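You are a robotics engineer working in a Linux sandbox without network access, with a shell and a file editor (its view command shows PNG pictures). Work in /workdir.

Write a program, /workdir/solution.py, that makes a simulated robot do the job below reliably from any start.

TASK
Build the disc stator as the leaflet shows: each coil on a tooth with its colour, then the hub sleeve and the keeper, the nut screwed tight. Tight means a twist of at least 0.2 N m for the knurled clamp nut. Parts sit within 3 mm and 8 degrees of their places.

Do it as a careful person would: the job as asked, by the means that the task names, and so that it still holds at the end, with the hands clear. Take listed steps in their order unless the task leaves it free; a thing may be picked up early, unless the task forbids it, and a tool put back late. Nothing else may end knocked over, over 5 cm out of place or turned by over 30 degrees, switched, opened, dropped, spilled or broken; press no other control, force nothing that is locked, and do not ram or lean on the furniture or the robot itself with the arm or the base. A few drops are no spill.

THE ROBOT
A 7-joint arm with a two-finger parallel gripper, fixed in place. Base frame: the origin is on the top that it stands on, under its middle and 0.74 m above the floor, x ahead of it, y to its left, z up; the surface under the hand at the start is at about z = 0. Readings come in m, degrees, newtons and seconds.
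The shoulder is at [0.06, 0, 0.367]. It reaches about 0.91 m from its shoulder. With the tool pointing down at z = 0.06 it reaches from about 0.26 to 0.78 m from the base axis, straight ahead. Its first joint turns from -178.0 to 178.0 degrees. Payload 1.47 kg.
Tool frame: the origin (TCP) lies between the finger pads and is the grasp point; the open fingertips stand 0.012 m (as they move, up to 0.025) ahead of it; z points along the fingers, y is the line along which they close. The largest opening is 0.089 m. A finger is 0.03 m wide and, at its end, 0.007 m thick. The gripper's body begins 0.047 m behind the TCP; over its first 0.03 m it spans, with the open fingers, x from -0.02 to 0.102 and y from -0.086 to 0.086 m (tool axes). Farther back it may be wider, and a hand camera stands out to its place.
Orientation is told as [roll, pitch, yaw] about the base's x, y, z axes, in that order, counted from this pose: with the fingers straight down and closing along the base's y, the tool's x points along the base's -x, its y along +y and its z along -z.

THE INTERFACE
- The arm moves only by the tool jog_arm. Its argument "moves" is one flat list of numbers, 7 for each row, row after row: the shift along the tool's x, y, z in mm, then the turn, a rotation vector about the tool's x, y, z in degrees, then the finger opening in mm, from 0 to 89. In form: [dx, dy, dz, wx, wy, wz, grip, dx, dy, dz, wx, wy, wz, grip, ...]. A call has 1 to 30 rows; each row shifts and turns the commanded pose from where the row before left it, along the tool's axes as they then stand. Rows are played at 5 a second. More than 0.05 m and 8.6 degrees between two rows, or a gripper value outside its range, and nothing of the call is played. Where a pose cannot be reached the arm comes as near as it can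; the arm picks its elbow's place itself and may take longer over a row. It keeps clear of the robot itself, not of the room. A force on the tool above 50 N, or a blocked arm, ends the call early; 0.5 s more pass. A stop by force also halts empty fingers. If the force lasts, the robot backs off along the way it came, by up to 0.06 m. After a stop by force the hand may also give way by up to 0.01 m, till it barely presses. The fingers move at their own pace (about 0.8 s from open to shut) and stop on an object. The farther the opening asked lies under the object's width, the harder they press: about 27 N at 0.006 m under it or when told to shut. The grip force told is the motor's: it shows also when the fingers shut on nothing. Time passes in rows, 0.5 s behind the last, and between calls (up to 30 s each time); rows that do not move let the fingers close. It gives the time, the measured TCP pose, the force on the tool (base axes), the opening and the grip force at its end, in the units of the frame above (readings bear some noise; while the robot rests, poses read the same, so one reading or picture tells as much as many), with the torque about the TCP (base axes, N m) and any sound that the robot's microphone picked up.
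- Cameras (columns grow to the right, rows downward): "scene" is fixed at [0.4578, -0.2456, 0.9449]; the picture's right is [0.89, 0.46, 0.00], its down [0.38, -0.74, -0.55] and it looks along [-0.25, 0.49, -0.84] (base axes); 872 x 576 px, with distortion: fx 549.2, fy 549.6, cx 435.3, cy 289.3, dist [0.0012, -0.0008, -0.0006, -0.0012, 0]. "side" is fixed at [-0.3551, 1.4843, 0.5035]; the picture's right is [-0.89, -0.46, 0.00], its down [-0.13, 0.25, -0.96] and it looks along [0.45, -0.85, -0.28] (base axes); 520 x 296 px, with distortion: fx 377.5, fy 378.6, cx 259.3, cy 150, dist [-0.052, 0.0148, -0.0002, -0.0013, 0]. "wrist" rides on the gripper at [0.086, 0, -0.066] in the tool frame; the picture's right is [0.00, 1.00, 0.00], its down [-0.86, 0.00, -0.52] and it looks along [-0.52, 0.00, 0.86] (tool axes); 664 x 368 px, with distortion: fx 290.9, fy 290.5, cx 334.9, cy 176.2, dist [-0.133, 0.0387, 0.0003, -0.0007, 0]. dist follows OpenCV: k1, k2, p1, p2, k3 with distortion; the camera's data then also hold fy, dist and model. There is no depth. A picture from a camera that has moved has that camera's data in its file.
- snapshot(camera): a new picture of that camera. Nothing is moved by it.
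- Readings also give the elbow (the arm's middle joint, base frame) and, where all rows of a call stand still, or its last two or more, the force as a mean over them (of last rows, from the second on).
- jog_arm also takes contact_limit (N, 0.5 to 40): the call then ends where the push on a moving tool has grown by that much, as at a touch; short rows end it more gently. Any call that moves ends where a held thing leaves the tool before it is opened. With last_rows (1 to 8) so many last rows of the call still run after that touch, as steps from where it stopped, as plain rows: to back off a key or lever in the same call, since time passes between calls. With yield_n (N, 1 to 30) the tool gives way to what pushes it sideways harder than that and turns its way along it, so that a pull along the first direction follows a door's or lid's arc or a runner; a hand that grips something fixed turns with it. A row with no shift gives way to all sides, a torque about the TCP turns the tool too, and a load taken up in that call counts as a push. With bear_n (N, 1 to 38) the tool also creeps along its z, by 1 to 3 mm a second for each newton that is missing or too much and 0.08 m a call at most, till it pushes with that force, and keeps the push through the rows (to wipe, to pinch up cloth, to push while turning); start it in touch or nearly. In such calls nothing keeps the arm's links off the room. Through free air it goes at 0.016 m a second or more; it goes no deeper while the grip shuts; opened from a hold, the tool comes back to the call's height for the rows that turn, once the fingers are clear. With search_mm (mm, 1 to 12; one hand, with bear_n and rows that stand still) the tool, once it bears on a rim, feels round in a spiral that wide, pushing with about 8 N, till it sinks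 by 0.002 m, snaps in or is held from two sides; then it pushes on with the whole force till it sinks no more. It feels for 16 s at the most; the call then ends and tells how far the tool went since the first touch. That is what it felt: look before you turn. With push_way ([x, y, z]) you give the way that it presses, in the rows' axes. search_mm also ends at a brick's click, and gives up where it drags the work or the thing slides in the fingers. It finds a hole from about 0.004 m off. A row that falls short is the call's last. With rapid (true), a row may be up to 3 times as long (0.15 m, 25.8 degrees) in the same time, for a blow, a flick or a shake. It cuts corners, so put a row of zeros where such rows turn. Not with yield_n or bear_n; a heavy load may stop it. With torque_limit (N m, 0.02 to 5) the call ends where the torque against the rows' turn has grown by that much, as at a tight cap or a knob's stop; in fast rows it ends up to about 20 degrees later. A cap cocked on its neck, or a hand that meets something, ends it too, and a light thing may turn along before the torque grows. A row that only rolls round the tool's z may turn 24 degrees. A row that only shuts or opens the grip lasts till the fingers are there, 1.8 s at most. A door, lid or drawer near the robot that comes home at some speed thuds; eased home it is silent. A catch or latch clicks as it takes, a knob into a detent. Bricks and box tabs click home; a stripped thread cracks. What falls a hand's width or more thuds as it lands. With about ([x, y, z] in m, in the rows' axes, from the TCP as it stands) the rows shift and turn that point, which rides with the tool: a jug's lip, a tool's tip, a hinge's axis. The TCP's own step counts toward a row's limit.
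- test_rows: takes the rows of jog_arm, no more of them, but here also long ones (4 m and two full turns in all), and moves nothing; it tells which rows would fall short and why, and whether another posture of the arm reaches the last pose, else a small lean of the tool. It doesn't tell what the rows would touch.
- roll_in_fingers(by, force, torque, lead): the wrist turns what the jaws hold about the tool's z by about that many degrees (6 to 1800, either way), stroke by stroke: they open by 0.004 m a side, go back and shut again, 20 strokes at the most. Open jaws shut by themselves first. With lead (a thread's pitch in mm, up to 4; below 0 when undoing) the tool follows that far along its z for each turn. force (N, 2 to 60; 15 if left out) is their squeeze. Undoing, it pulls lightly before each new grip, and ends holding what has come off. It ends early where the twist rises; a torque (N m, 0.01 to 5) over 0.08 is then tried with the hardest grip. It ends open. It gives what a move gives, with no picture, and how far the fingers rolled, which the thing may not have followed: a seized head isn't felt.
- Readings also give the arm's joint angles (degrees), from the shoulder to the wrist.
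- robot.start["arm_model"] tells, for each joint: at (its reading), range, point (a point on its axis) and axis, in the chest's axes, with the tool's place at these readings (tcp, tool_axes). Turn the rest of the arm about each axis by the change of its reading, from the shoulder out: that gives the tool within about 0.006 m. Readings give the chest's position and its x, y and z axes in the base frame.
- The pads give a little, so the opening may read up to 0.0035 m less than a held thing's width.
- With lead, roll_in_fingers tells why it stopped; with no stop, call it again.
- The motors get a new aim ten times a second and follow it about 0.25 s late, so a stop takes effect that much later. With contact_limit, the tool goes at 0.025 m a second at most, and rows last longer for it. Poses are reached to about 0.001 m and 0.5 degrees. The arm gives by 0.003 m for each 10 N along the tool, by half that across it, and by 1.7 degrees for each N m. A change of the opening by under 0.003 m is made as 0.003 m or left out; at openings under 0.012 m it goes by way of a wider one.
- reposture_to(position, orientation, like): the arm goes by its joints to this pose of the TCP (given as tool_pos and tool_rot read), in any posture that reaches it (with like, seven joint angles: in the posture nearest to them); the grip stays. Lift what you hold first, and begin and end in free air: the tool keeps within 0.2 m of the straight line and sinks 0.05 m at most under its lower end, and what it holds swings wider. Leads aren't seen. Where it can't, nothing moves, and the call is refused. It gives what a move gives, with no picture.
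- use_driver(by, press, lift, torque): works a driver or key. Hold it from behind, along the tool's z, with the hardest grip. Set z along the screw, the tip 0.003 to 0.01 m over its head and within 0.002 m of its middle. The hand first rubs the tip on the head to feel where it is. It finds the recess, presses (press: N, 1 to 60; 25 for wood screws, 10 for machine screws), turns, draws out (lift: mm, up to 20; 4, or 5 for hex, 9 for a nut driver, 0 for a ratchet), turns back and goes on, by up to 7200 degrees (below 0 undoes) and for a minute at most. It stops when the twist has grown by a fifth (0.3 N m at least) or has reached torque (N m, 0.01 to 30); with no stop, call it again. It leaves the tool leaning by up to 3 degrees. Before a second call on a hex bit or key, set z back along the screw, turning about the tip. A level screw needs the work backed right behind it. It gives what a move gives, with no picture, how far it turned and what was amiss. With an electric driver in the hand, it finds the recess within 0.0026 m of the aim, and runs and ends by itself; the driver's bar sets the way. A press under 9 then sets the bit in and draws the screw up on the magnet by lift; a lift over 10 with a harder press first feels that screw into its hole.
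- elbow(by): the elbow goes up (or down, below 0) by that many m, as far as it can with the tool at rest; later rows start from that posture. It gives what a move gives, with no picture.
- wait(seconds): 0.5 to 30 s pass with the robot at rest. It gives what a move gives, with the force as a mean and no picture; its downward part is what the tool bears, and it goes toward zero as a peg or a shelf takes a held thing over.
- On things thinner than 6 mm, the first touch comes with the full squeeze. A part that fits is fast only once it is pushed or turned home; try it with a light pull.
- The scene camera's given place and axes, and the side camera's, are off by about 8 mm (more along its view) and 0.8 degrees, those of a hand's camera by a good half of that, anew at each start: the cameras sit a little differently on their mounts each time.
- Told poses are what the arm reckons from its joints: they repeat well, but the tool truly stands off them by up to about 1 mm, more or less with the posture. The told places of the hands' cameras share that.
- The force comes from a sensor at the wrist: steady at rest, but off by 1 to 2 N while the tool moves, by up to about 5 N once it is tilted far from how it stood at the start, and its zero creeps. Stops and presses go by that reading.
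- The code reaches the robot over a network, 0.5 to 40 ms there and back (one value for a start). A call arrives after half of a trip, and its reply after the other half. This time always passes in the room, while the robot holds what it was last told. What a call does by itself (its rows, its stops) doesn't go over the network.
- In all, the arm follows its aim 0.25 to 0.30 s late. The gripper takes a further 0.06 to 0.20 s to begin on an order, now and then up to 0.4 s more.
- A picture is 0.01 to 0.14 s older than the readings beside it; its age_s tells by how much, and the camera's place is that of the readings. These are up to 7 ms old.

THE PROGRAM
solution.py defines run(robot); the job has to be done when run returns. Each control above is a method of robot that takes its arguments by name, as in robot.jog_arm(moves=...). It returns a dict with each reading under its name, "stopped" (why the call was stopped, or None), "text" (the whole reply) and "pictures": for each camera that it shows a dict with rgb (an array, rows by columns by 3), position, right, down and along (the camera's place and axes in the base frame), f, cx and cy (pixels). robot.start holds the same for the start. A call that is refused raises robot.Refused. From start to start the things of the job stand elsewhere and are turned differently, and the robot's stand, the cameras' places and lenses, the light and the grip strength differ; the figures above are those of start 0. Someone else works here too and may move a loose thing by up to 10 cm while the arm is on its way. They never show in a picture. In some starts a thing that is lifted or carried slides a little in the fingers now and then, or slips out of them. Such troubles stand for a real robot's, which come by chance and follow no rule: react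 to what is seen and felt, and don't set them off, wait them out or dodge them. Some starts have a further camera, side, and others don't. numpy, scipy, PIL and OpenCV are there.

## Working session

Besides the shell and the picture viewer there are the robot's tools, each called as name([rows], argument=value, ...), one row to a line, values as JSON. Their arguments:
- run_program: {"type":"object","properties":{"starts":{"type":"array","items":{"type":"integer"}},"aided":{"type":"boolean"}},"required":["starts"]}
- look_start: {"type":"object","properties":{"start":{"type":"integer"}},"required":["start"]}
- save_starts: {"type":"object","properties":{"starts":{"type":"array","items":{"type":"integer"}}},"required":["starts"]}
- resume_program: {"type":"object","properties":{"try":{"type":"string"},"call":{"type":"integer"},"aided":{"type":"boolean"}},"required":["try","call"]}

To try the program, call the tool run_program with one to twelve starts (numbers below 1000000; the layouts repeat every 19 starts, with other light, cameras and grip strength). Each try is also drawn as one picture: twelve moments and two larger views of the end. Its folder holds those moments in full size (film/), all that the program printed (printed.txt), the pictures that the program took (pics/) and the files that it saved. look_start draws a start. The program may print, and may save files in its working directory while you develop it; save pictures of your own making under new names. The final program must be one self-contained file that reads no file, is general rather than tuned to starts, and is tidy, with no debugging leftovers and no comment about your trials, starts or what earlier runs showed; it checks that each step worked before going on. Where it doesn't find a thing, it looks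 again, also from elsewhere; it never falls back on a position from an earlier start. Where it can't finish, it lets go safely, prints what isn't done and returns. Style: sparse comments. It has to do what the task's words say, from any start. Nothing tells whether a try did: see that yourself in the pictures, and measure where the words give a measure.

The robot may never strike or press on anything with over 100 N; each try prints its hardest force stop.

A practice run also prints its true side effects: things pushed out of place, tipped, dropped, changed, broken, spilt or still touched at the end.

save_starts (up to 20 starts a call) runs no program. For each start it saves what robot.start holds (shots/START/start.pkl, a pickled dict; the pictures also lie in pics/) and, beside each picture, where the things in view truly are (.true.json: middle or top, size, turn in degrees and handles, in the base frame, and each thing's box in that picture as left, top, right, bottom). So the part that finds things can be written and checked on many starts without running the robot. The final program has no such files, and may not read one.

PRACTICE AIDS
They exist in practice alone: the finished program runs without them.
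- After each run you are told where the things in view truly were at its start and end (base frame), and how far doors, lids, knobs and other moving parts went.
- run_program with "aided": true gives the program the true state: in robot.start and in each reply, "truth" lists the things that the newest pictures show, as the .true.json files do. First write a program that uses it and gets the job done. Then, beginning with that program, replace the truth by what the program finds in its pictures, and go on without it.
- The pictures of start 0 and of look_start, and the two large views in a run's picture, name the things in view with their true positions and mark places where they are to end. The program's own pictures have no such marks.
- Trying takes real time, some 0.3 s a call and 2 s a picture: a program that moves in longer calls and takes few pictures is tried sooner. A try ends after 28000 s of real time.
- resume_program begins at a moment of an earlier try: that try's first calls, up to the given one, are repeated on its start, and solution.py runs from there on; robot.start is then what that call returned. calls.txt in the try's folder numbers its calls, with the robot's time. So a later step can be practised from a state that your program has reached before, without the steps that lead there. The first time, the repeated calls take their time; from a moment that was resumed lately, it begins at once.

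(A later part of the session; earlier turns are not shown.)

run_program(starts=[147,165,148,156,1007,1008,1010,1012,1013], aided=true)

```text
start 147: the program ran to its end; ended at 635 s after 412 calls; force stops 0; side effects: none; picture: runs/025_start147/film.png
truly, at the start (base frame, m): toothed stator disc middle [0.446, -0.26, 0.029], turned 163.0 degrees; red coil middle [0.241, -0.281, 0.01], turned -166.0 degrees; yellow coil middle [0.6, -0.145, 0.01], turned -151.0 degrees; blue coil middle [0.484, -0.104, 0.01], turned 4.0 degrees; red coil middle [0.632, -0.336, 0.01], turned 68.0 degrees; yellow coil middle [0.178, -0.174, 0.01], turned -48.0 degrees; blue coil middle [0.704, -0.23, 0.01], turned -8.0 degrees; red coil middle [0.214, -0.037, 0.01], turned 123.0 degrees; yellow coil middle [0.162, 0.071, 0.01], turned 32.0 degrees; blue coil middle [0.685, -0.016, 0.01], turned 47.0 degrees; hub sleeve middle [0.85, -0.107, 0.01], turned -168.0 degrees; coil keeper middle [0.036, -0.183, 0.009], turned -134.0 degrees; knurled clamp nut middle [0.794, -0.228, 0.008], turned -169.0 degrees; leaflet middle [0.423, 0.127, 0.133], turned -2.0 degrees
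truly, at the end (base frame, m): toothed stator disc middle [0.442, -0.259, 0.029], turned 165.0 degrees; red coil middle [0.385, -0.274, 0.022], turned -165.0 degrees; yellow coil middle [0.409, -0.307, 0.022], turned -125.0 degrees; blue coil middle [0.491, -0.224, 0.022], turned 35.0 degrees; red coil middle [0.458, -0.202, 0.022], turned 73.0 degrees; yellow coil middle [0.501, -0.264, 0.022], turned -6.0 degrees; blue coil middle [0.448, -0.318, 0.022], turned -85.0 degrees; red coil middle [0.484, -0.301, 0.022], turned -45.0 degrees; yellow coil middle [0.418, -0.205, 0.022], turned 115.0 degrees; blue coil middle [0.389, -0.233, 0.022], turned 156.0 degrees; hub sleeve middle [0.442, -0.259, 0.022], turned 168.0 degrees; coil keeper middle [0.443, -0.259, 0.041], turned -86.0 degrees; knurled clamp nut middle [0.442, -0.259, 0.058], turned -74.0 degrees; leaflet middle [0.423, 0.127, 0.133], turned -2.0 degrees
> drag [0.16  0.065 0.042] [ 0.04  -0.069  0.   ] [33. -8. 37.] -0.4 -0.0018 [-0.2, -0.5, 0.2]
The stator is built and the nut is tight.
real 685 s, cpu 33 s

start 165: the program ran to its end; ended at 716 s after 466 calls; force stops 0; side effects: none; picture: runs/025_start165/film.png
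truly, at the start (base frame, m): toothed stator disc middle [0.231, 0.184, 0.029], turned 179.0 degrees; red coil middle [-0.131, 0.229, 0.01], turned -74.0 degrees; yellow coil middle [0.466, 0.413, 0.01], turned 76.0 degrees; blue coil middle [0.092, 0.263, 0.01], turned 68.0 degrees; red coil middle [0.485, 0.082, 0.01], turned 117.0 degrees; yellow coil middle [0.223, 0.37, 0.01], turned -19.0 degrees; blue coil middle [0.377, 0.092, 0.01], turned 176.0 degrees; red coil middle [-0.002, 0.319, 0.01], turned -111.0 degrees; yellow coil middle [0.127, 0.407, 0.01], turned -91.0 degrees; blue coil middle [0.386, 0.251, 0.01], turned -104.0 degrees; hub sleeve middle [0.535, 0.485, 0.01], turned 17.0 degrees; coil keeper middle [0.019, 0.417, 0.009], turned 175.0 degrees; knurled clamp nut middle [0.373, 0.39, 0.008], turned 155.0 degrees
truly, at the end (base frame, m): toothed stator disc middle [0.226, 0.184, 0.029], turned 180.0 degrees; red coil middle [0.174, 0.155, 0.022], turned -150.0 degrees; yellow coil middle [0.188, 0.23, 0.022], turned 130.0 degrees; blue coil middle [0.168, 0.195, 0.022], turned 170.0 degrees; red coil middle [0.226, 0.243, 0.022], turned 90.0 degrees; yellow coil middle [0.284, 0.194, 0.022], turned 10.0 degrees; blue coil middle [0.246, 0.129, 0.022], turned -70.0 degrees; red coil middle [0.277, 0.155, 0.022], turned -30.0 degrees; yellow coil middle [0.205, 0.129, 0.022], turned -110.0 degrees; blue coil middle [0.264, 0.229, 0.022], turned 50.0 degrees; hub sleeve middle [0.226, 0.185, 0.022], turned 23.0 degrees; coil keeper middle [0.226, 0.185, 0.041], turned 138.0 degrees; knurled clamp nut middle [0.226, 0.184, 0.058], turned -77.0 degrees; leaflet middle [0.239, 0.6, 0.133], turned 5.0 degrees
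The stator is built and the nut is tight.
real 700 s, cpu 31 s

start 148: the program ran to its end; ended at 1862 s after 949 calls; force stops 0; side effects: none; picture: runs/025_start148/film.png
truly, at the start (base frame, m): toothed stator disc middle [0.35, 0.085, 0.029], turned -67.0 degrees; red coil middle [0.156, 0.123, 0.01], turned 35.0 degrees; yellow coil middle [0.602, 0.176, 0.01], turned 55.0 degrees; blue coil middle [0.203, 0.365, 0.01], turned 150.0 degrees; red coil middle [0.571, 0.262, 0.01], turned -36.0 degrees; yellow coil middle [0.236, 0.264, 0.01], turned -115.0 degrees; blue coil middle [0.694, 0.059, 0.01], turned -178.0 degrees; red coil middle [-0.127, 0.281, 0.01], turned 51.0 degrees; yellow coil middle [0.107, 0.37, 0.01], turned -160.0 degrees; blue coil middle [0.369, 0.251, 0.01], turned 113.0 degrees; hub sleeve middle [0.742, 0.147, 0.01], turned -66.0 degrees; coil keeper middle [0.057, 0.248, 0.009], turned -32.0 degrees; knurled clamp nut middle [0.408, 0.37, 0.008], turned -5.0 degrees; leaflet middle [0.268, 0.536, 0.133], turned 3.0 degrees
truly, at the end (base frame, m): toothed stator disc middle [0.352, 0.087, 0.029], turned -71.0 degrees; red coil middle [0.364, 0.145, 0.022], turned 79.0 degrees; yellow coil middle [0.324, 0.139, 0.022], turned 119.0 degrees; blue coil middle [0.398, 0.124, 0.022], turned 39.0 degrees; red coil middle [0.397, 0.049, 0.022], turned -41.0 degrees; yellow coil middle [0.323, 0.037, 0.022], turned -121.0 degrees; blue coil middle [0.362, 0.029, 0.022], turned -81.0 degrees; red coil middle [0.297, 0.068, 0.022], turned -161.0 degrees; yellow coil middle [0.411, 0.087, 0.022], turned -1.0 degrees; blue coil middle [0.298, 0.109, 0.022], turned 159.0 degrees; hub sleeve middle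 [0.353, 0.087, 0.022], turned -66.0 degrees; coil keeper middle [0.353, 0.088, 0.041], turned -113.0 degrees; knurled clamp nut middle [0.352, 0.087, 0.058], turned 93.0 degrees
The stator is built and the nut is tight.
real 2310 s, cpu 853 s

start 156: the program ran to its end; ended at 575 s after 396 calls; force stops 0; side effects: none; picture: runs/025_start156/film.png
truly, at the start (base frame, m): toothed stator disc middle [0.283, -0.075, 0.029], turned 42.0 degrees; red coil middle [0.191, 0.124, 0.01], turned 23.0 degrees; yellow coil middle [0.634, -0.215, 0.01], turned -68.0 degrees; blue coil middle [0.234, 0.178, 0.01], turned 46.0 degrees; red coil middle [0.515, -0.114, 0.01], turned -107.0 degrees; yellow coil middle [0.443, 0.167, 0.01], turned -175.0 degrees; blue coil middle [0.688, -0.084, 0.01], turned 42.0 degrees; red coil middle [0.234, 0.375, 0.01], turned -170.0 degrees; yellow coil middle [0.168, 0.225, 0.01], turned 24.0 degrees; blue coil middle [0.354, 0.074, 0.01], turned -61.0 degrees; hub sleeve middle [0.599, 0.013, 0.01], turned 38.0 degrees; coil keeper middle [0.055, 0.267, 0.009], turned -72.0 degrees; knurled clamp nut middle [0.453, -0.013, 0.008], turned -134.0 degrees
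truly, at the end (base frame, m): toothed stator disc middle [0.283, -0.075, 0.029], turned 42.0 degrees; red coil middle [0.224, -0.087, 0.022], turned -168.0 degrees; yellow coil middle [0.246, -0.121, 0.022], turned -128.0 degrees; blue coil middle [0.231, -0.047, 0.022], turned 152.0 degrees; red coil middle [0.322, -0.118, 0.022], turned -48.0 degrees; yellow coil middle [0.341, -0.083, 0.022], turned -9.0 degrees; blue coil middle [0.333, -0.043, 0.022], turned 32.0 degrees; red coil middle [0.301, -0.019, 0.022], turned 71.0 degrees; yellow coil middle [0.261, -0.02, 0.022], turned 112.0 degrees; blue coil middle [0.285, -0.133, 0.022], turned -88.0 degrees; hub sleeve middle [0.283, -0.075, 0.022], turned 18.0 degrees; coil keeper middle [0.283, -0.074, 0.041], turned -177.0 degrees; knurled clamp nut middle [0.283, -0.075, 0.058], turned -31.0 degrees
The stator is built and the nut is tight.
real 605 s, cpu 31 s

start 1007: the program ran to its end; ended at 1037 s after 457 calls; force stops 8, the hardest at 83 N; side effects: none; picture: runs/025_start1007/film.png
truly, at the start (base frame, m): toothed stator disc middle [0.246, 0.348, 0.029], turned -87.0 degrees; red coil middle [0.39, 0.321, 0.01], turned 77.0 degrees; yellow coil middle [0.205, 0.095, 0.01], turned -10.0 degrees; blue coil middle [0.349, 0.689, 0.01], turned -115.0 degrees; red coil middle [0.413, -0.057, 0.01], turned 116.0 degrees; yellow coil middle [0.397, 0.43, 0.01], turned -74.0 degrees; blue coil middle [0.301, -0.082, 0.01], turned 164.0 degrees; red coil middle [0.477, 0.669, 0.01], turned 13.0 degrees; yellow coil middle [0.2, 0.56, 0.01], turned 26.0 degrees; blue coil middle [0.089, 0.255, 0.01], turned 131.0 degrees; hub sleeve middle [0.43, 0.033, 0.01], turned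 -113.0 degrees; coil keeper middle [0.383, 0.562, 0.009], turned -57.0 degrees; knurled clamp nut middle [0.287, 0.217, 0.008], turned 84.0 degrees
truly, at the end (base frame, m): toothed stator disc middle [0.246, 0.348, 0.029], turned -87.0 degrees; red coil middle [0.187, 0.345, 0.022], turned -177.0 degrees; yellow coil middle [0.233, 0.406, 0.022], turned 103.0 degrees; blue coil middle [0.239, 0.29, 0.022], turned -97.0 degrees; red coil middle [0.273, 0.401, 0.022], turned 63.0 degrees; yellow coil middle [0.303, 0.332, 0.022], turned -16.0 degrees; blue coil middle [0.2, 0.384, 0.022], turned 143.0 degrees; red coil middle [0.279, 0.299, 0.022], turned -57.0 degrees; yellow coil middle [0.204, 0.308, 0.022], turned -137.0 degrees; blue coil middle [0.3, 0.371, 0.022], turned 23.0 degrees; hub sleeve middle [0.157, -0.238, 0.014], turned 69.0 degrees; coil keeper middle [0.383, 0.562, 0.009], turned -57.0 degrees; knurled clamp nut middle [0.287, 0.217, 0.008], turned 84.0 degrees; leaflet middle [0.581, 0.271, 0.133], turned -89.0 degrees
> DROP sleeve r 0.070 [([0.235, -0.07, 0.014], 90)] 276.4
> fallen sleeve 0.76 [0.5   0.194 0.055] 62 297.4
> fallen sleeve 1.00 [0.752 0.056 0.02 ] 69 1023.2
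Stopped: the arm stopped on its way (stopped in row 2: the force on the tool passed its limit at 75 N (the readings are from after the stop); the commanded pose is now the measured one). Not done: 1 x sleeve, 1 x keeper, 1 x nut, tightening the nut.
real 1397 s, cpu 657 s

start 1008: the program ran to its end; ended at 821 s after 653 calls; force stops 6, the hardest at 86 N; side effects: wallx- is still touched; picture: runs/025_start1008/film.png
truly, at the start (base frame, m): toothed stator disc middle [0.405, 0.155, 0.029], turned -99.0 degrees; red coil middle [0.171, 0.256, 0.01], turned 71.0 degrees; yellow coil middle [0.715, 0.375, 0.01], turned -23.0 degrees; blue coil middle [0.316, 0.364, 0.01], turned -171.0 degrees; red coil middle [0.405, 0.369, 0.01], turned -151.0 degrees; yellow coil middle [0.254, 0.218, 0.01], turned 174.0 degrees; blue coil middle [0.689, 0.15, 0.01], turned -88.0 degrees; red coil middle [0.097, 0.357, 0.01], turned 166.0 degrees; yellow coil middle [0.029, 0.46, 0.01], turned 100.0 degrees; blue coil middle [0.593, 0.257, 0.01], turned -151.0 degrees; hub sleeve middle [0.523, 0.442, 0.01], turned 60.0 degrees; coil keeper middle [-0.072, 0.247, 0.009], turned -23.0 degrees; knurled clamp nut middle [0.548, 0.34, 0.008], turned -28.0 degrees; leaflet middle [0.358, 0.599, 0.133], turned 3.0 degrees
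truly, at the end (base frame, m): toothed stator disc middle [0.404, 0.157, 0.029], turned -100.0 degrees; red coil middle [0.443, 0.202, 0.022], turned 50.0 degrees; yellow coil middle [0.353, 0.129, 0.022], turned -150.0 degrees; blue coil middle [0.366, 0.203, 0.022], turned 130.0 degrees; red coil middle [0.424, 0.101, 0.022], turned -69.0 degrees; yellow coil middle [0.405, 0.216, 0.022], turned 90.0 degrees; blue coil middle [0.385, 0.102, 0.022], turned -110.0 degrees; red coil middle [0.346, 0.168, 0.022], turned 170.0 degrees; yellow coil middle [0.455, 0.128, 0.022], turned -31.0 degrees; blue coil middle [0.462, 0.168, 0.022], turned 10.0 degrees; hub sleeve middle [0.469, 0.316, 0.014], turned -13.0 degrees; coil keeper middle [-0.072, 0.247, 0.009], turned -23.0 degrees; knurled clamp nut middle [0.548, 0.34, 0.008], turned -28.0 degrees; leaflet middle [0.358, 0.599, 0.133], turned 3.0 degrees
> DROP yellow r 0.074 [] 171.9
> DROP sleeve r 0.035 [([0.469, 0.316, 0.014], 90)] 346.2
> fallen sleeve 0.46 [0.368 0.124 0.048] 56 367.3
> fallen sleeve 0.47 [0.44  0.205 0.059] 38 385.9
> fallen sleeve 0.41 [0.448 0.199 0.056] 50 404.1
> fallen sleeve 0.86 [0.309 0.524 0.033] 71 680.8
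> fallen sleeve 0.86 [0.199 0.536 0.015] 83 710.4
> fallen sleeve 0.01 [0.141 0.656 0.039] 50 748.5
> fallen sleeve 0.79 [0.036 0.747 0.015] 77 764.7
> fallen sleeve 1.00 [-0.003  0.77   0.055] 63 799.9
Stopped: the arm stopped on its way (stopped in row 3: the force on the tool passed its limit at 86 N (the readings are from after the stop); the commanded pose is now the measured one). Not done: 1 x sleeve, 1 x keeper, 1 x nut, tightening the nut.
real 776 s, cpu 102 s

start 1010: the program ran to its end; ended at 745 s after 637 calls; force stops 0; side effects: none; picture: runs/025_start1010/film.png
truly, at the start (base frame, m): toothed stator disc middle [0.518, -0.156, 0.029], turned -43.0 degrees; red coil middle [0.52, 0.023, 0.01], turned -141.0 degrees; yellow coil middle [0.602, -0.291, 0.01], turned -121.0 degrees; blue coil middle [0.392, 0.033, 0.01], turned 144.0 degrees; red coil middle [0.731, -0.289, 0.01], turned 26.0 degrees; yellow coil middle [0.37, 0.137, 0.01], turned -19.0 degrees; blue coil middle [0.6, -0.446, 0.01], turned 78.0 degrees; red coil middle [0.409, 0.224, 0.01], turned 61.0 degrees; yellow coil middle [0.443, 0.103, 0.01], turned -71.0 degrees; blue coil middle [0.669, -0.041, 0.01], turned 43.0 degrees; hub sleeve middle [0.745, -0.119, 0.01], turned 88.0 degrees; coil keeper middle [0.25, 0.071, 0.009], turned -32.0 degrees; knurled clamp nut middle [0.648, -0.201, 0.008], turned -153.0 degrees; leaflet middle [0.748, 0.094, 0.133], turned -45.0 degrees
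truly, at the end (base frame, m): toothed stator disc middle [0.518, -0.156, 0.029], turned -43.0 degrees; red coil middle [0.478, -0.2, 0.022], turned -133.0 degrees; yellow coil middle [0.515, -0.216, 0.022], turned -93.0 degrees; blue coil middle [0.46, -0.164, 0.022], turned -173.0 degrees; red coil middle [0.575, -0.17, 0.022], turned -13.0 degrees; yellow coil middle [0.571, -0.129, 0.022], turned 26.0 degrees; blue coil middle [0.553, -0.204, 0.022], turned -54.0 degrees; red coil middle [0.501, -0.099, 0.022], turned 107.0 degrees; yellow coil middle [0.469, -0.124, 0.022], turned 147.0 degrees; blue coil middle [0.542, -0.102, 0.022], turned 67.0 degrees; hub sleeve middle [0.518, -0.156, 0.022], turned 163.0 degrees; coil keeper middle [0.518, -0.157, 0.042], turned -49.0 degrees; knurled clamp nut middle [0.547, -0.168, 0.05], turned -107.0 degrees; leaflet middle [0.748, 0.094, 0.133], turned -45.0 degrees
> DROP sleeve r 0.029 [([0.591, -0.144, 0.045], 10)] 263.7
> fallen sleeve 0.90 [ 0.591 -0.144  0.043] 9 284.9
> DROP sleeve r 0.001 [] 316.4
> fallen sleeve 0.93 [ 0.535 -0.143  0.021] 1 338.1
> DROP keeper r 0.065 [] 391.4
> DROP keeper r 0.000 [([0.491, -0.148, 0.058], 21)] 403.2
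> fallen keeper 0.83 [ 0.491 -0.148  0.059] 20 424.8
> DROP nut r 0.001 [([0.547, -0.168, 0.05], 91)] 475.0
> fallen nut 0.58 [0.702 0.032 0.037] 46 499.8
> drag [0.695 0.023 0.073] [-0.057 -0.057  0.   ] [122.  15. -16.] -0.4 -0.0024 [-0.3, -0.6, 0.4]
> fallen nut 0.63 [ 0.795 -0.068  0.02 ] 58 540.8
> fallen nut 0.56 [ 0.796 -0.067  0.021] 58 570.0
> fallen nut 0.56 [ 0.796 -0.067  0.021] 58 597.6
> fallen nut 0.61 [ 0.795 -0.067  0.02 ] 58 624.9
> fallen nut 0.59 [ 0.795 -0.067  0.021] 57 652.3
> fallen nut 0.55 [ 0.791 -0.051  0.033] 60 680.6
> fallen nut 0.55 [ 0.795 -0.065  0.022] 59 710.2
> fallen nut 0.60 [ 0.795 -0.067  0.02 ] 57 737.9
Stopped: there is no room to take the nut part. Not done: 1 x nut, tightening the nut.
real 801 s, cpu 147 s

start 1012: the program ran to its end; ended at 1231 s after 990 calls; force stops 0; side effects: none; picture: runs/025_start1012/film.png
truly, at the start (base frame, m): toothed stator disc middle [0.311, 0.007, 0.029], turned -45.0 degrees; red coil middle [0.37, 0.148, 0.01], turned -169.0 degrees; yellow coil middle [0.583, -0.276, 0.01], turned -59.0 degrees; blue coil middle [0.014, 0.336, 0.01], turned 40.0 degrees; red coil middle [0.55, -0.106, 0.01], turned 34.0 degrees; yellow coil middle [0.444, -0.053, 0.01], turned 18.0 degrees; blue coil middle [0.519, 0.002, 0.01], turned -39.0 degrees; red coil middle [0.203, 0.307, 0.01], turned -84.0 degrees; yellow coil middle [0.31, 0.208, 0.01], turned 102.0 degrees; blue coil middle [0.439, -0.198, 0.01], turned 8.0 degrees; hub sleeve middle [0.586, -0.174, 0.01], turned -64.0 degrees; coil keeper middle [0.189, 0.162, 0.009], turned -93.0 degrees; knurled clamp nut middle [0.541, -0.206, 0.008], turned 25.0 degrees
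truly, at the end (base frame, m): toothed stator disc middle [0.311, 0.005, 0.029], turned -46.0 degrees; red coil middle [0.269, -0.036, 0.022], turned -136.0 degrees; yellow coil middle [0.305, -0.054, 0.022], turned -96.0 degrees; blue coil middle [0.344, -0.044, 0.022], turned -58.0 degrees; red coil middle [0.297, 0.062, 0.022], turned 104.0 degrees; yellow coil middle [0.365, 0.029, 0.022], turned 23.0 degrees; blue coil middle [0.252, 0.001, 0.022], turned -176.0 degrees; red coil middle [0.367, -0.011, 0.022], turned -17.0 degrees; yellow coil middle [0.263, 0.039, 0.022], turned 144.0 degrees; blue coil middle [0.337, 0.058, 0.022], turned 64.0 degrees; hub sleeve middle [0.311, 0.005, 0.022], turned -96.0 degrees; coil keeper middle [0.311, 0.005, 0.041], turned -118.0 degrees; knurled clamp nut middle [0.415, -0.095, 0.014], turned 63.0 degrees; leaflet middle [0.478, 0.287, 0.133], turned -54.0 degrees
> DROP sleeve r 0.001 [] 355.2
> fallen sleeve 0.96 [0.326 0.022 0.021] 1 383.9
> fallen sleeve 0.95 [0.326 0.022 0.021] 1 430.1
> DROP sleeve r 0.001 [([0.362, 0.009, 0.046], 180)] 478.5
> fallen sleeve 0.78 [0.361 0.01  0.046] 2 501.7
> DROP keeper r 0.000 [([0.312, 0.014, 0.063], 35)] 557.9
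> fallen keeper 0.83 [0.311 0.014 0.063] 32 587.5
> DROP keeper r 0.050 [([0.435, 0.0, 0.015], 9)] 624.0
> fallen keeper 0.75 [0.434 0.    0.016] 8 645.1
> DROP nut r 0.035 [([0.391, -0.042, 0.014], 90)] 693.4
> fallen nut 0.91 [ 0.391 -0.041  0.016] 85 723.5
> fallen nut 0.41 [ 0.434 -0.075  0.007] 1 763.3
> fallen nut 0.62 [0.485 0.153 0.027] 57 784.0
> fallen nut 0.42 [ 0.434 -0.075  0.008] 4 815.9
> fallen nut 0.58 [0.496 0.126 0.02 ] 52 836.9
> fallen nut 0.91 [ 0.433 -0.075  0.014] 90 867.6
> fallen nut 0.59 [0.505 0.121 0.017] 52 908.8
> fallen nut 0.41 [ 0.415 -0.094  0.008] 2 936.5
> fallen nut 0.61 [0.509 0.139 0.046] 56 957.4
> fallen nut 0.57 [0.508 0.13  0.059] 68 1004.5
> fallen nut 0.59 [0.509 0.128 0.055] 64 1058.8
> drag [0.497 0.118 0.09 ] [-0.021 -0.077  0.   ] [15.  0. 38.] -0.6 -0.0026 [0.4, 0.0, 0.3]
> fallen nut 0.40 [ 0.416 -0.095  0.01 ] 5 1115.7
> fallen nut 0.63 [0.51  0.136 0.05 ] 58 1136.0
> fallen nut 0.36 [0.376 0.007 0.082] 59 1164.2
> fallen nut 0.61 [0.497 0.126 0.02 ] 52 1184.6
> fallen nut 0.58 [0.497 0.126 0.02 ] 53 1224.3
Stopped: there is no room to take the nut part. Not done: 1 x nut, tightening the nut.
real 1201 s, cpu 208 s

start 1013: the program ran to its end; ended at 897 s after 856 calls; force stops 0; side effects: none; picture: runs/025_start1013/film.png
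truly, at the start (base frame, m): toothed stator disc middle [0.241, -0.377, 0.029], turned -95.0 degrees; red coil middle [0.353, 0.099, 0.01], turned 102.0 degrees; yellow coil middle [0.458, -0.598, 0.01], turned 17.0 degrees; blue coil middle [0.434, -0.048, 0.01], turned -2.0 degrees; red coil middle [0.18, -0.535, 0.01], turned 33.0 degrees; yellow coil middle [0.387, -0.231, 0.01], turned -170.0 degrees; blue coil middle [0.275, -0.613, 0.01], turned -151.0 degrees; red coil middle [0.359, -0.099, 0.01], turned -62.0 degrees; yellow coil middle [0.387, -0.416, 0.01], turned -141.0 degrees; blue coil middle [0.119, -0.673, 0.01], turned -14.0 degrees; hub sleeve middle [0.34, -0.573, 0.01], turned -55.0 degrees; coil keeper middle [0.187, -0.155, 0.009], turned -116.0 degrees; knurled clamp nut middle [0.451, -0.492, 0.008], turned 5.0 degrees; leaflet middle [0.603, -0.293, 0.133], turned -84.0 degrees
truly, at the end (base frame, m): toothed stator disc middle [0.241, -0.377, 0.029], turned -95.0 degrees; red coil middle [0.267, -0.43, 0.022], turned -65.0 degrees; yellow coil middle [0.294, -0.401, 0.022], turned -25.0 degrees; blue coil middle [0.2, -0.334, 0.022], turned 135.0 degrees; red coil middle [0.276, -0.328, 0.022], turned 55.0 degrees; yellow coil middle [0.236, -0.318, 0.022], turned 95.0 degrees; blue coil middle [0.227, -0.433, 0.022], turned -105.0 degrees; red coil middle [0.183, -0.371, 0.022], turned 175.0 degrees; yellow coil middle [0.193, -0.411, 0.022], turned -145.0 degrees; blue coil middle [0.298, -0.362, 0.022], turned 14.0 degrees; hub sleeve middle [0.242, -0.377, 0.022], turned -48.0 degrees; coil keeper middle [0.241, -0.377, 0.041], turned -131.0 degrees; knurled clamp nut middle [0.242, -0.376, 0.058], turned 122.0 degrees;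 leaflet middle [0.603, -0.293, 0.133], turned -84.0 degrees
> DROP sleeve r 0.051 [([0.268, -0.433, 0.046], 0)] 291.7
> fallen sleeve 0.79 [ 0.267 -0.432  0.046] 1 313.8
> DROP nut r 0.001 [] 402.6
> DROP nut r 0.002 [([0.294, -0.395, 0.044], 180)] 418.4
> fallen nut 0.46 [ 0.294 -0.395  0.043] 3 442.0
Stopped: the nut part does not go on. Not done: 1 x nut, tightening the nut.
real 1020 s, cpu 71 s
```

```bash
cd /workdir; cat src/c_x_fallen.py; grep -v "^  in h\|^  held\|^  seated\|^ pick\|^  grip" runs/025_start1007/dev.txt | cut -c1-200 | tail -70
```

```text
# ---------------------------------------------------------------- parts that have fallen anyhow

HUES = {"red": (-3, 15), "copper": (-37, 16), "yellow": (-73, 15), "nut": (-77, 17), "blue": (114, 28)}
MISLEADS = {"red": ("red", "copper"), "yellow": ("yellow", "nut", "copper"), "blue": ("blue", "copper"),
            "sleeve": ("sleeve",), "keeper": ("keeper",), "nut": ("nut", "yellow")}


@lru_cache(maxsize=None)
def skin(kind):
    """A part's surface about its middle: for each look, points and their normals scaled by area."""
    half, up = kind.height / 2, np.array([0.0, 0.0, 1.0])

    def face(points, area):
        return points, np.tile(np.sign(points[0, 2]) * up * area / len(points), (len(points), 1))

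    def wall(points, normals, area):
        return points, normals * area / len(points)

    if kind.coil:
        patches = {kind.name: [face(coil_edge(COIL_RIM / 2, z, 6, 0.0)[0], 7.0) for z in (half, -half)],
                   "copper": [wall(*coil_edge(COIL_WALL, z, 5, 0.0), 8.0) for z in (0.005, -0.005)]}
    else:
        ends = (half,) if kind is KEEPER else (half, -half)
        patches = {kind.name: [face(ring(kind.face - inset, z, 12), 2.6) for z in ends for inset in (0.002, 0.006)]
                   + [wall(*circle(kind.face, z, 16), 8.0) for z in (half - 0.003, 0.005 - half)],
                   "bore": [face(ring(kind.bore / 2, z, 4), 1.5) for z in ends],
                   "edge": [face(ring(radius, z, 16), 2.0) for z in ends for radius in (kind.bore, kind.face)]}
    if kind is KEEPER:
        patches["keeper"] += [face(ring(radius, 0.003 - half, 20), -12.0) for radius in (0.027, 0.039)]
        patches["edge"] += [face(ring(kind.radius, 0.002 - half, 40), -30.0)]
    return {look: [np.vstack(arrays) for arrays in zip(*parts)] for look, parts in patches.items()}


def odds(view, look):
    """For each pixel, from -1 to 1, whether it has this look."""
    rgb = cv2.GaussianBlur(view.rgb, (0, 0), 0.8)
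    red, blue = np.moveaxis(view.tint(rgb) - np.float32([0.13, 0.12]), -1, 0)
    vivid, light = np.hypot(red, blue), np.log((rgb[..., 1] + 4) / view.camera.table[1])
    if look in HUES:
        hue, width = rad(HUES[look])
        value = np.minimum(2.5 - 2.5 * abs(wrap(np.arctan2(blue, red) - hue)) / width, (vivid - 0.17) / 0.08)
    elif look == "sleeve":
        value = np.minimum((0.09 - vivid) / 0.03, (light + 0.25) / 0.15)
    elif look == "keeper":
        value = np.minimum((0.10 - vivid) / 0.03, (-0.3 - light) / 0.15)
    elif look == "bore":
        value = (-0.6 - light) / 0.2
    else:
        slopes = np.gradient(cv2.GaussianBlur(np.log(rgb + 4), (0, 0), 1.2), axis=(0, 1))
        value = np.tanh(norm(slopes, axis=(0, 3)) / 0.08) * 2 - 1
    return (np.clip(value, -1, 1) * view.clear()).astype(np.float32)


class Evidence:
    """What several pictures tell about where a part lies."""

    def __init__(self, views, kind, room):
        self.kind, self.room = kind, room
        self.images = {view: {look: odds(view, look) for look in skin(kind)} for view in views}
        for view, images in self.images.items():
            for looks, points in room.lookalikes():
                pixels, mask = view.project(points), np.ones(view.rgb.shape[:2], np.float32)
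                if pixels.min() > -999:
                    cv2.fillConvexPoly(mask, cv2.convexHull(pixels.astype(np.int32)), 0.0)
                for look in set(looks) & set(images):
                    np.minimum(images[look], mask, out=images[look])

    def agreement(self, views, middles):
        """For each pose of the part's middle, how much of its surface looks right, and how much is in view."""
        right, shown = np.zeros(len(middles)), np.full(len(middles), 1e-6)
        for view in views:
            for look, (points, normals) in skin(self.kind).items():
                rays = place(middles, points)
                values = view.sample(self.images[view][look], view.project(rays))
                rays = view.pose[:3, 3] - rays
                rays /= norm(rays, axis=2, keepdims=True)
                turned = normals @ np.swapaxes(middles[:, :3, :3], 1, 2)
                facing = np.maximum((turned * rays).sum(2), 0)
                if look in ("sleeve", "nut"):  # metal hides its colour where it mirrors what is below
                    facing *= 2 * facing * turned[..., 2] / (normals ** 2).sum(1) > rays[..., 2] + 0.1
                right, shown = right + (facing * values).sum(1), shown + facing.sum(1)
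        return right, shown

    def spots(self, near, within, count):
        """The likeliest places over the table for the part's middle."""
        spots = np.moveaxis(np.mgrid[-within:within:0.004, -within:within:0.004, 0.01:0.07:0.01], 0, -1) + (*near, 0)
        votes, voters = 0.0, 1.0
        for view, images in self.images.items():
            image = np.maximum(np.maximum(images[self.kind.name], images.get("copper", 0)), 0)
            blur = 0.35 * self.kind.radius * view.focal[0] / view.pose[2, 3]
            shares = view.sample(np.dstack([cv2.GaussianBlur(image, (0, 0), blur), view.clear()]), view.project(spots))
            votes, voters = votes + np.sqrt(shares[..., 0]), voters + shares[..., 1]
        votes *= self.room.tabletop()[self.room.index(spots)] * (norm(spots, axis=3) < 0.88) / voters
        found = []
        while len(found) < count and votes.max() > 0.1:
            found.append(spots[np.unravel_index(votes.argmax(), votes.shape)])
            votes[norm(spots[..., :2] - found[-1][:2], axis=3) < self.kind.radius + 0.01] = 0
        return found

    def best(self, spot, seed=0):
        """The part that best explains the pictures near this spot, found by breeding poses."""
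        random, kind = np.random.default_rng(seed), self.kind
        views = [view for view in self.images if view.sample(view.clear(), view.project(spot[None]))[0] > 0.5]
        middles = np.tile(frame(spot), (4000, 1, 1))
        middles[:, :3, :3] = Rotation.random(len(middles), random_state=seed).as_matrix()
        for size in np.geomspace(1.0, 0.04, 16):
            fresh = slice(0 if size == 1 else 60, None)
            count = len(middles[fresh])
            middles[fresh, :3, 3] += random.normal(0, 0.007 * size, (count, 3))
            middles[fresh, :3, :3] @= Rotation.from_rotvec(random.normal(0, 0.4 * size, (count, 3))).as_matrix()
            right, shown = self.agreement(views, middles)
            body = place(middles, outline(kind) - (0, 0, kind.height / 2)).reshape(-1, 3)
            sunk = -np.minimum(body[:, 2], self.room.stator_distance(body)).reshape(len(middles), -1).min(1)
            order = np.argsort(-right + 4000 * np.maximum(sunk - 0.001, 0) * len(views))
            middles = np.tile(middles[order[:60]], (10, 1, 1))
        middle = middles[0] if middles[0, 2, 2] > 0 or kind is KEEPER else middles[0] @ frame(rotation=FLIP)
        return Part(kind, middle @ frame((0, 0, -kind.height / 2)), right[order[0]] / shown[order[0]], fallen=True)
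  short row 6, 7, 8 (row 6: the arm would meet the robot's body; short by 0.034 m and 9.0 degrees; another posture of 
  no route
  short row 7 (row 7: the arm would meet the robot's body; short by 0.034 m and 9.0 degrees; another posture of the ar
  short row 7, 8, 9 (row 7: the arm would meet the robot's body; short by 0.141 m and 41.0 degrees; another posture of
  short row 6, 7, 8 (row 6: the arm would meet the robot's body; short by 0.034 m and 9.0 degrees; another posture of 
  no route
  short row 7 (row 7: the arm would meet the robot's body; short by 0.034 m and 9.0 degrees; another posture of the ar
  short row 7, 8, 9 (row 7: the arm would meet the robot's body; short by 0.141 m and 41.0 degrees; another posture of
  short row 6, 7, 8 (row 6: the arm would meet the robot's body; short by 0.034 m and 9.0 degrees; another posture of 
  no route
  short row 7 (row 7: the arm would meet the robot's body; short by 0.034 m and 9.0 degrees; another posture of the ar
  short row 7, 8, 9 (row 7: the arm would meet the robot's body; short by 0.141 m and 41.0 degrees; another posture of
  short row 6, 7, 8 (row 6: the arm would meet the robot's body; short by 0.034 m and 9.0 degrees; another posture of 
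  no route
  search sleeve [-0.1  -0.18  0.02] 1
  short row 6 (row 6: the arm would meet the robot's body; short by 0.034 m and 9.0 degrees; another posture of the ar
  short row 6, 7, 8 (row 6: the arm would meet the robot's body; short by 0.139 m and 41.0 degrees; another posture of
  short row 5, 6, 7 (row 5: the arm would meet the robot's body; short by 0.119 m and 35.0 degrees; another posture of
  no route
  short row 6 (row 6: the arm would meet the robot's body; short by 0.034 m and 9.0 degrees; another posture of the ar
  short row 6, 7, 8 (row 6: the arm would meet the robot's body; short by 0.139 m and 41.0 degrees; another posture of
  short row 5, 6, 7 (row 5: the arm would meet the robot's body; short by 0.119 m and 35.0 degrees; another posture of
  no route
  short row 6 (row 6: the arm would meet the robot's body; short by 0.034 m and 9.0 degrees; another posture of the ar
  short row 6, 7, 8 (row 6: the arm would meet the robot's body; short by 0.139 m and 41.0 degrees; another posture of
  short row 5, 6, 7 (row 5: the arm would meet the robot's body; short by 0.119 m and 35.0 degrees; another posture of
  no route
  short row 6 (row 6: the arm would meet the robot's body; short by 0.034 m and 9.0 degrees; another posture of the ar
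  short row 6, 7, 8 (row 6: the arm would meet the robot's body; short by 0.139 m and 41.0 degrees; another posture of
  short row 5, 6, 7 (row 5: the arm would meet the robot's body; short by 0.119 m and 35.0 degrees; another posture of
  no route
  short row 6 (row 6: the arm would meet the robot's body; short by 0.034 m and 9.0 degrees; another posture of the ar
  short row 6, 7, 8 (row 6: the arm would meet the robot's body; short by 0.139 m and 41.0 degrees; another posture of
  short row 5, 6, 7 (row 5: the arm would meet the robot's body; short by 0.119 m and 35.0 degrees; another posture of
  no route
  short row 6 (row 6: the arm would meet the robot's body; short by 0.034 m and 9.0 degrees; another posture of the ar
  short row 6, 7, 8 (row 6: the arm would meet the robot's body; short by 0.139 m and 41.0 degrees; another posture of
  short row 5, 6, 7 (row 5: the arm would meet the robot's body; short by 0.119 m and 35.0 degrees; another posture of
  no route
  short row 6 (row 6: the arm would meet the robot's body; short by 0.034 m and 9.0 degrees; another posture of the ar
  short row 6, 7, 8 (row 6: the arm would meet the robot's body; short by 0.139 m and 41.0 degrees; another posture of
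  short row 5, 6, 7 (row 5: the arm would meet the robot's body; short by 0.119 m and 35.0 degrees; another posture of
  no route
  short row 6 (row 6: the arm would meet the robot's body; short by 0.034 m and 9.0 degrees; another posture of the ar
  short row 6, 7, 8 (row 6: the arm would meet the robot's body; short by 0.139 m and 41.0 degrees; another posture of
  short row 5, 6, 7 (row 5: the arm would meet the robot's body; short by 0.119 m and 35.0 degrees; another posture of
  no route
  elbow [-76. -32.  63.  71.  25.] [-32. -16.  22.  26.   8.] 
  elbow [-36. -33.  21.  16.  50.] [-24. -31.  10.   7.  49.] 
  elbow [ -2. -32.  22.  15.  50.] [ 10. -30.  10.   7.  49.] 
  elbow [ 58. -34.  29.  22.  52.] [ 67. -32.  21.  16.  50.] 
  elbow [ 70. -16.  22.  25.   8.] [ 70. -16.  22.  25.   8.] 
  rough 0.75 [0.748 0.072 0.016] 69
  elbow [146. -17. -26. -29.   8.] [146. -17. -26. -29.   8.] 
  straighten [ 96. -19. -86. 109. -20.  74.  15.] [ 14.   0. -13. 110.   0.  70.  -0.] 
  search sleeve [0.75 0.07 0.02] 1
  elbow [ 16.  11.  -9. 137.   0.] [ 16.  11.  -9. 137.   0.] 
  search sleeve [0.75 0.07 0.02] 1
  search sleeve [0.75 0.07 0.02] 1
> fallen sleeve 1.00 [0.752 0.056 0.02 ] 69 1023.2
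  TROUBLE the arm stopped on its way (stopped in row 5: the force on the tool passed its limit at 67 N (the readings are from after the stop); the commanded pose is now the measured one) 1029.3
  TROUBLE the arm stopped on its way (stopped in row 2: the force on the tool passed its limit at 50 N (the readings are from after the stop); the commanded pose is now the measured one) 1030.5
  TROUBLE the arm stopped on its way (stopped in row 2: the force on the tool passed its limit at 66 N (the readings are from after the stop); the commanded pose is now the measured one) 1031.6
  TROUBLE the arm stopped on its way (stopped in row 2: the force on the tool passed its limit at 50 N (the readings are from after the stop); the commanded pose is now the measured one) 1032.8
  TROUBLE the arm stopped on its way (stopped in row 3: the force on the tool passed its limit at 83 N (the readings are from after the stop); the commanded pose is now the measured one) 1034.1
  TROUBLE the arm stopped on its way (stopped in row 2: the force on the tool passed its limit at 50 N (the readings are from after the stop); the commanded pose is now the measured one) 1035.2
  TROUBLE the arm stopped on its way (stopped in row 2: the force on the tool passed its limit at 50 N (the readings are from after the stop); the commanded pose is now the measured one) 1036.3
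  TROUBLE the arm stopped on its way (stopped in row 2: the force on the tool passed its limit at 75 N (the readings are from after the stop); the commanded pose is now the measured one) 1037.5
Stopped: the arm stopped on its way (stopped in row 2: the force on the tool passed its limit at 75 N (the readings are from after the stop); the commanded pose is now the measured one). Not done: 1 x
real 1397 s, cpu 657 s
```

```bash
cd /workdir; grep -v "^  in h\|^  held\|^  seated\|^  grip" runs/025_start148/dev.txt | cut -c1-170 | uniq -c | head -120
```

```text
      1 cwd /workdir/runs/025_start148
      1   elbow [ 26. -30.  26.  13.  75.] [ 40. -27.  15.   7.  74.] 
      1   elbow [158. -18. -36. -40.  10.] [158. -18. -36. -40.  10.] 
      4   no route
      1   elbow [158. -18. -36. -40.  10.] [158. -18. -36. -40.  10.] 
      4   no route
      1   elbow [158. -18. -36. -40.  10.] [158. -18. -36. -40.  10.] 
      3   no route
      1   short row 1, 2 (row 1: the arm would meet the robot's body; short by 0.045 m and 4.0 degrees; another posture of the
      1   elbow [158. -18. -36. -40.  10.] [158. -18. -36. -40.  10.] 
      3   no route
      1   short row 1 (row 1: the arm would meet the robot's body; short by 0.02 m and 0.0 degrees; another posture of the arm
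      1   elbow [158. -18. -36. -40.  10.] [158. -18. -36. -40.  10.] 
      3   no route
      1   short row 1 (row 1: the arm would meet the robot's body; short by 0.02 m and 0.0 degrees; another posture of the arm
      1   elbow [158. -18. -36. -40.  10.] [158. -18. -36. -40.  10.] 
      3   no route
      1   short row 1 (row 1: the arm would meet the robot's body; short by 0.02 m and 0.0 degrees; another posture of the arm
      1   elbow [158. -18. -36. -40.  10.] [158. -18. -36. -40.  10.] 
      4   no route
      1   elbow [158. -18. -36. -40.  10.] [158. -18. -36. -40.  10.] 
      4   no route
      1   elbow [158. -18. -36. -40.  10.] [158. -18. -36. -40.  10.] 
      4   no route
      1   elbow [158. -18. -36. -40.  10.] [158. -18. -36. -40.  10.] 
      4   no route
      1   elbow [158. -18. -36. -40.  10.] [158. -18. -36. -40.  10.] 
      4   no route
      1   elbow [158. -18. -36. -40.  10.] [158. -18. -36. -40.  10.] 
      4   no route
      1   elbow [158. -18. -36. -40.  10.] [158. -18. -36. -40.  10.] 
      4   no route
      1   elbow [158. -18. -36. -40.  10.] [158. -18. -36. -40.  10.] 
      3   no route
      1   short row 1, 11 (row 1: the arm would meet the robot's body; short by 0.02 m and 0.0 degrees; another posture of the
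      1   elbow [158. -18. -36. -40.  10.] [158. -18. -36. -40.  10.] 
      4   no route
      1   elbow [158. -18. -36. -40.  10.] [158. -18. -36. -40.  10.] 
      4   no route
      1   elbow [158. -18. -36. -40.  10.] [158. -18. -36. -40.  10.] 
      4   no route
      1   elbow [158. -18. -36. -40.  10.] [158. -18. -36. -40.  10.] 
      4   no route
      1   elbow [158. -18. -36. -40.  10.] [158. -18. -36. -40.  10.] 
      4   no route
      1   elbow [158. -18. -36. -40.  10.] [158. -18. -36. -40.  10.] 
      3   no route
      1   short row 1 (row 1: the arm would meet the robot's body; short by 0.02 m and 0.0 degrees; another posture of the arm
      1   elbow [158. -18. -36. -40.  10.] [158. -18. -36. -40.  10.] 
      4   no route
      1   elbow [158. -18. -36. -40.  10.] [158. -18. -36. -40.  10.] 
      3   no route
      1   short row 1 (row 1: the arm would meet the robot's body; short by 0.02 m and 0.0 degrees; another posture of the arm
      1   elbow [158. -18. -36. -40.  10.] [158. -18. -36. -40.  10.] 
      3   no route
      1 cal 3 [ 1.7  3.7  1.5  0.   2.9 -1.8] 0.16 [0.351  0.0836 0.0496] ybrybrybr
      1 [('kee', 0.96), ('yel', 0.85), ('yel', 0.85), ('red', 0.82), ('blu', 0.82), ('nut', 0.79), ('red', 0.77), ('blu', 0.69), ('yel', 0.66), ('red', 0.64), ('blu', 0.51)] True
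      1   elbow [ 93. -55. -88. -72.  60.] [ 65.  -9. -55. -18.  26.] 
      1   straighten [ 51.  -0. -38. 110.   0.  70.   0.] [ 51.  -0. -38. 110.  -0.  70.   0.] 
      1  pick red [0.57  0.259] 0/0.0 w 0.0422 J7 -40.7 t 413.2
      1   felt h 0.3 [-0.7, 0.0, 1.1] stopped in row 2: it sank and bears again, or is h 424.0
      1   elbow [ 37.  10. -25.  15.  16.] [ 37.  10. -25.  15.  16.] 
      1   pressed 0.0 True
      1   elbow [ 36.  11. -24.  16.  16.] [ 36.  11. -24.  16.  16.] 
      1   straighten [ 48.   0. -18. 110.   0.  70.   0.] [ 48.   0. -18. 110.   0.  70.   0.] 
      1  pick red [-0.125  0.28 ] 0/0.0 w 0.0422 J7 19.8 t 447.5
      1   elbow [ 88.  19.  27. -40.  13.] [ 88.  19.  27. -40.  13.] 
      1  pick red [0.153 0.121] 32/1.8 w 0.0462 J7 -4.3 t 472.7
      1   elbow [ 39. -18. -25. -14.  34.] [ 39. -18. -25. -14.  35.] 
      1  pick yellow [0.6   0.176] 0/0.0 w 0.0422 J7 35.5 t 498.3
      1   elbow [ 40.  46. -23.  27.  38.] [ 33.  44. -16.  19.  36.] 
      1  pick yellow [0.235 0.264] 0/0.0 w 0.0422 J7 73.8 t 515.6
      1   elbow [ 52.  -7. -52. -22.  15.] [ 52.  -7. -52. -22.  15.] 
      1   straighten [ 67.   1. -60. 110.   0.  70.  -0.] [ 67.   1. -60. 110.   0.  70.  -0.] 
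      1   straighten [ 95.  -0. -12. 110.  -0.  70.   0.] [ 95.  -0. -13. 110.  -0.  70.   0.] 
      1  pick yellow [0.107 0.368] 8/0.3 w 0.0422 J7 -58.9 t 544.5
      1   elbow [ 98.  35. -72.  48.  35.] [ 76.  15. -54.  11.  24.] 
      1   straighten [ 77.  -0. -62. 110.  -0.  70.   0.] [ 77.  -0. -62. 110.  -0.  70.   0.] 
      1   straighten [ 85.  -1. -46. 110.  -0.  70.   0.] [ 85.  -1. -46. 110.  -0.  70.   0.] 
      1  pick blue [0.367 0.25 ] 0/0.0 w 0.0422 J7 -14.9 t 579.0
      1   elbow [ 71.  26. -27.  36.  19.] [ 62.  24. -19.  26.  17.] 
      1   elbow [ 50.  -3. -29.  -7.  10.] [ 50.  -3. -29.  -7.  11.] 
      1  pick blue [0.202 0.362] 0/0.0 w 0.0422 J7 -4.0 t 599.6
      1   elbow [ 72.  13. -46.  25.  21.] [30.  8. -9.  3. 19.] 
      1  pick blue [0.692 0.059] 32/1.8 w 0.0462 J7 51.1 t 617.6
      1   elbow [ 31.  49. -26. -14.  -7.] [ 23.  48. -23. -62.  -2.] 
      1   elbow [-109.   56.   73.  -52.   33.] [-81.  12.  67.  46.  30.] 
      1   straighten [-98. -38.  80. 108.  38.  82. -28.] [ -5.   0.   8. 110.  -0.  70.   0.] 
      1   pressed -0.1 True
      1   search sleeve [ 0.31 -0.21  0.02] 1
      1   straighten [ 38.   0.  52. 110.  -0.  70.   0.] [ 38.   1.  52. 110.  -1.  70.   0.] 
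      1   search sleeve [-0.32  0.16  0.02] 1
      1   elbow [ 76.  51.  80. -66.  58.] [ 76.  51.  80. -66.  58.] 
      1   straighten [  9.  37. 100. 108. -36.  81.  27.] [ 80.   0.  10. 110.  -0.  70.   0.] 
      1   straighten [ 20.   0. -35. 110.   0.  70.  -0.] [ 20.   0. -35. 110.   0.  70.  -0.] 
      1   search sleeve [ 0.7  -0.16  0.02] 1
      1   elbow [-35.  40.  26.  24. -32.] [-28.  38.  17.  15. -31.] 
      1   straighten [ 79.  -0.  11. 110.  -0.  70.   0.] [ 78.  -0.  11. 110.  -0.  70.   0.] 
      1   search sleeve [-0.46  0.55  0.02] 1
      1   elbow [ 115.   33.   13. -103.    1.] [ 115.   33.   13. -103.    1.] 
      1   straighten [ 56.  -0.  34. 110.   0.  70.  -0.] [ 56.  -0.  34. 110.   0.  70.  -0.] 
      1   straighten [ 56.   0.  34. 110.  -0.  70.  -0.] [ 56.   0.  34. 110.   0.  70.  -0.] 
      1   search sleeve [-0.28  0.25  0.02] 1
      1   elbow [ 61.  42.  93. -49.  62.] [ 61.  42.  93. -49.  62.] 
      1   straighten [  6.  26.  97. 109. -26.  75.  20.] [ 79.  -0.  11. 110.  -0.  70.   0.] 
      1   short row 2, 3, 4, 5, 6, 7 (row 2: the arm would meet the robot's body; short by 0.011 m and 2.0 degrees; another po
      1   straighten [ 79.   0.  11. 110.   0.  70.  -0.] [ 79.   0.  11. 110.   0.  70.  -0.] 
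      1   short row 6 (row 6: the arm would meet the robot's body; short by 0.092 m and 19.0 degrees; another posture of the a
      1   straighten [-11.  -1. -59. 110.  -0.  70.   0.] [-11.  -1. -59. 110.  -0.  70.   0.] 
      1   no route
      1   elbow [-11.  -1. -59.  -0.  70.] [-11.  -0. -59.  -0.  70.] 
      1   straighten [-11.   0. -59. 110.   0.  70.  -0.] [-11.   0. -59. 110.   0.  70.  -0.] 
      1   straighten [ 62.   0.  28. 110.  -0.  70.   0.] [ 62.  -0.  28. 110.   0.  70.  -0.] 
      1   short row 2, 3, 4, 5 (row 2: the arm would meet the robot's body; short by 0.11 m and 21.0 degrees; another posture 
      1   elbow [62. -0. 28.  0. 70.] [62. -0. 28.  0. 70.] 
      1   straighten [ 62.   0.  28. 110.   0.  70.  -0.] [ 62.   0.  28. 110.   0.  70.  -0.] 
      1   short row 3, 6, 7 (row 3: the arm would meet the robot's body; short by 0.088 m and 19.0 degrees; another posture of
      1   elbow [62.  0. 28.  0. 70.] [62.  0. 28.  0. 70.] 
      1   search sleeve [-0.46  0.38  0.02] 1
      1   elbow [ 100.   41.   40. -140.   18.] [ 105.   39.   35. -143.   16.] 
```

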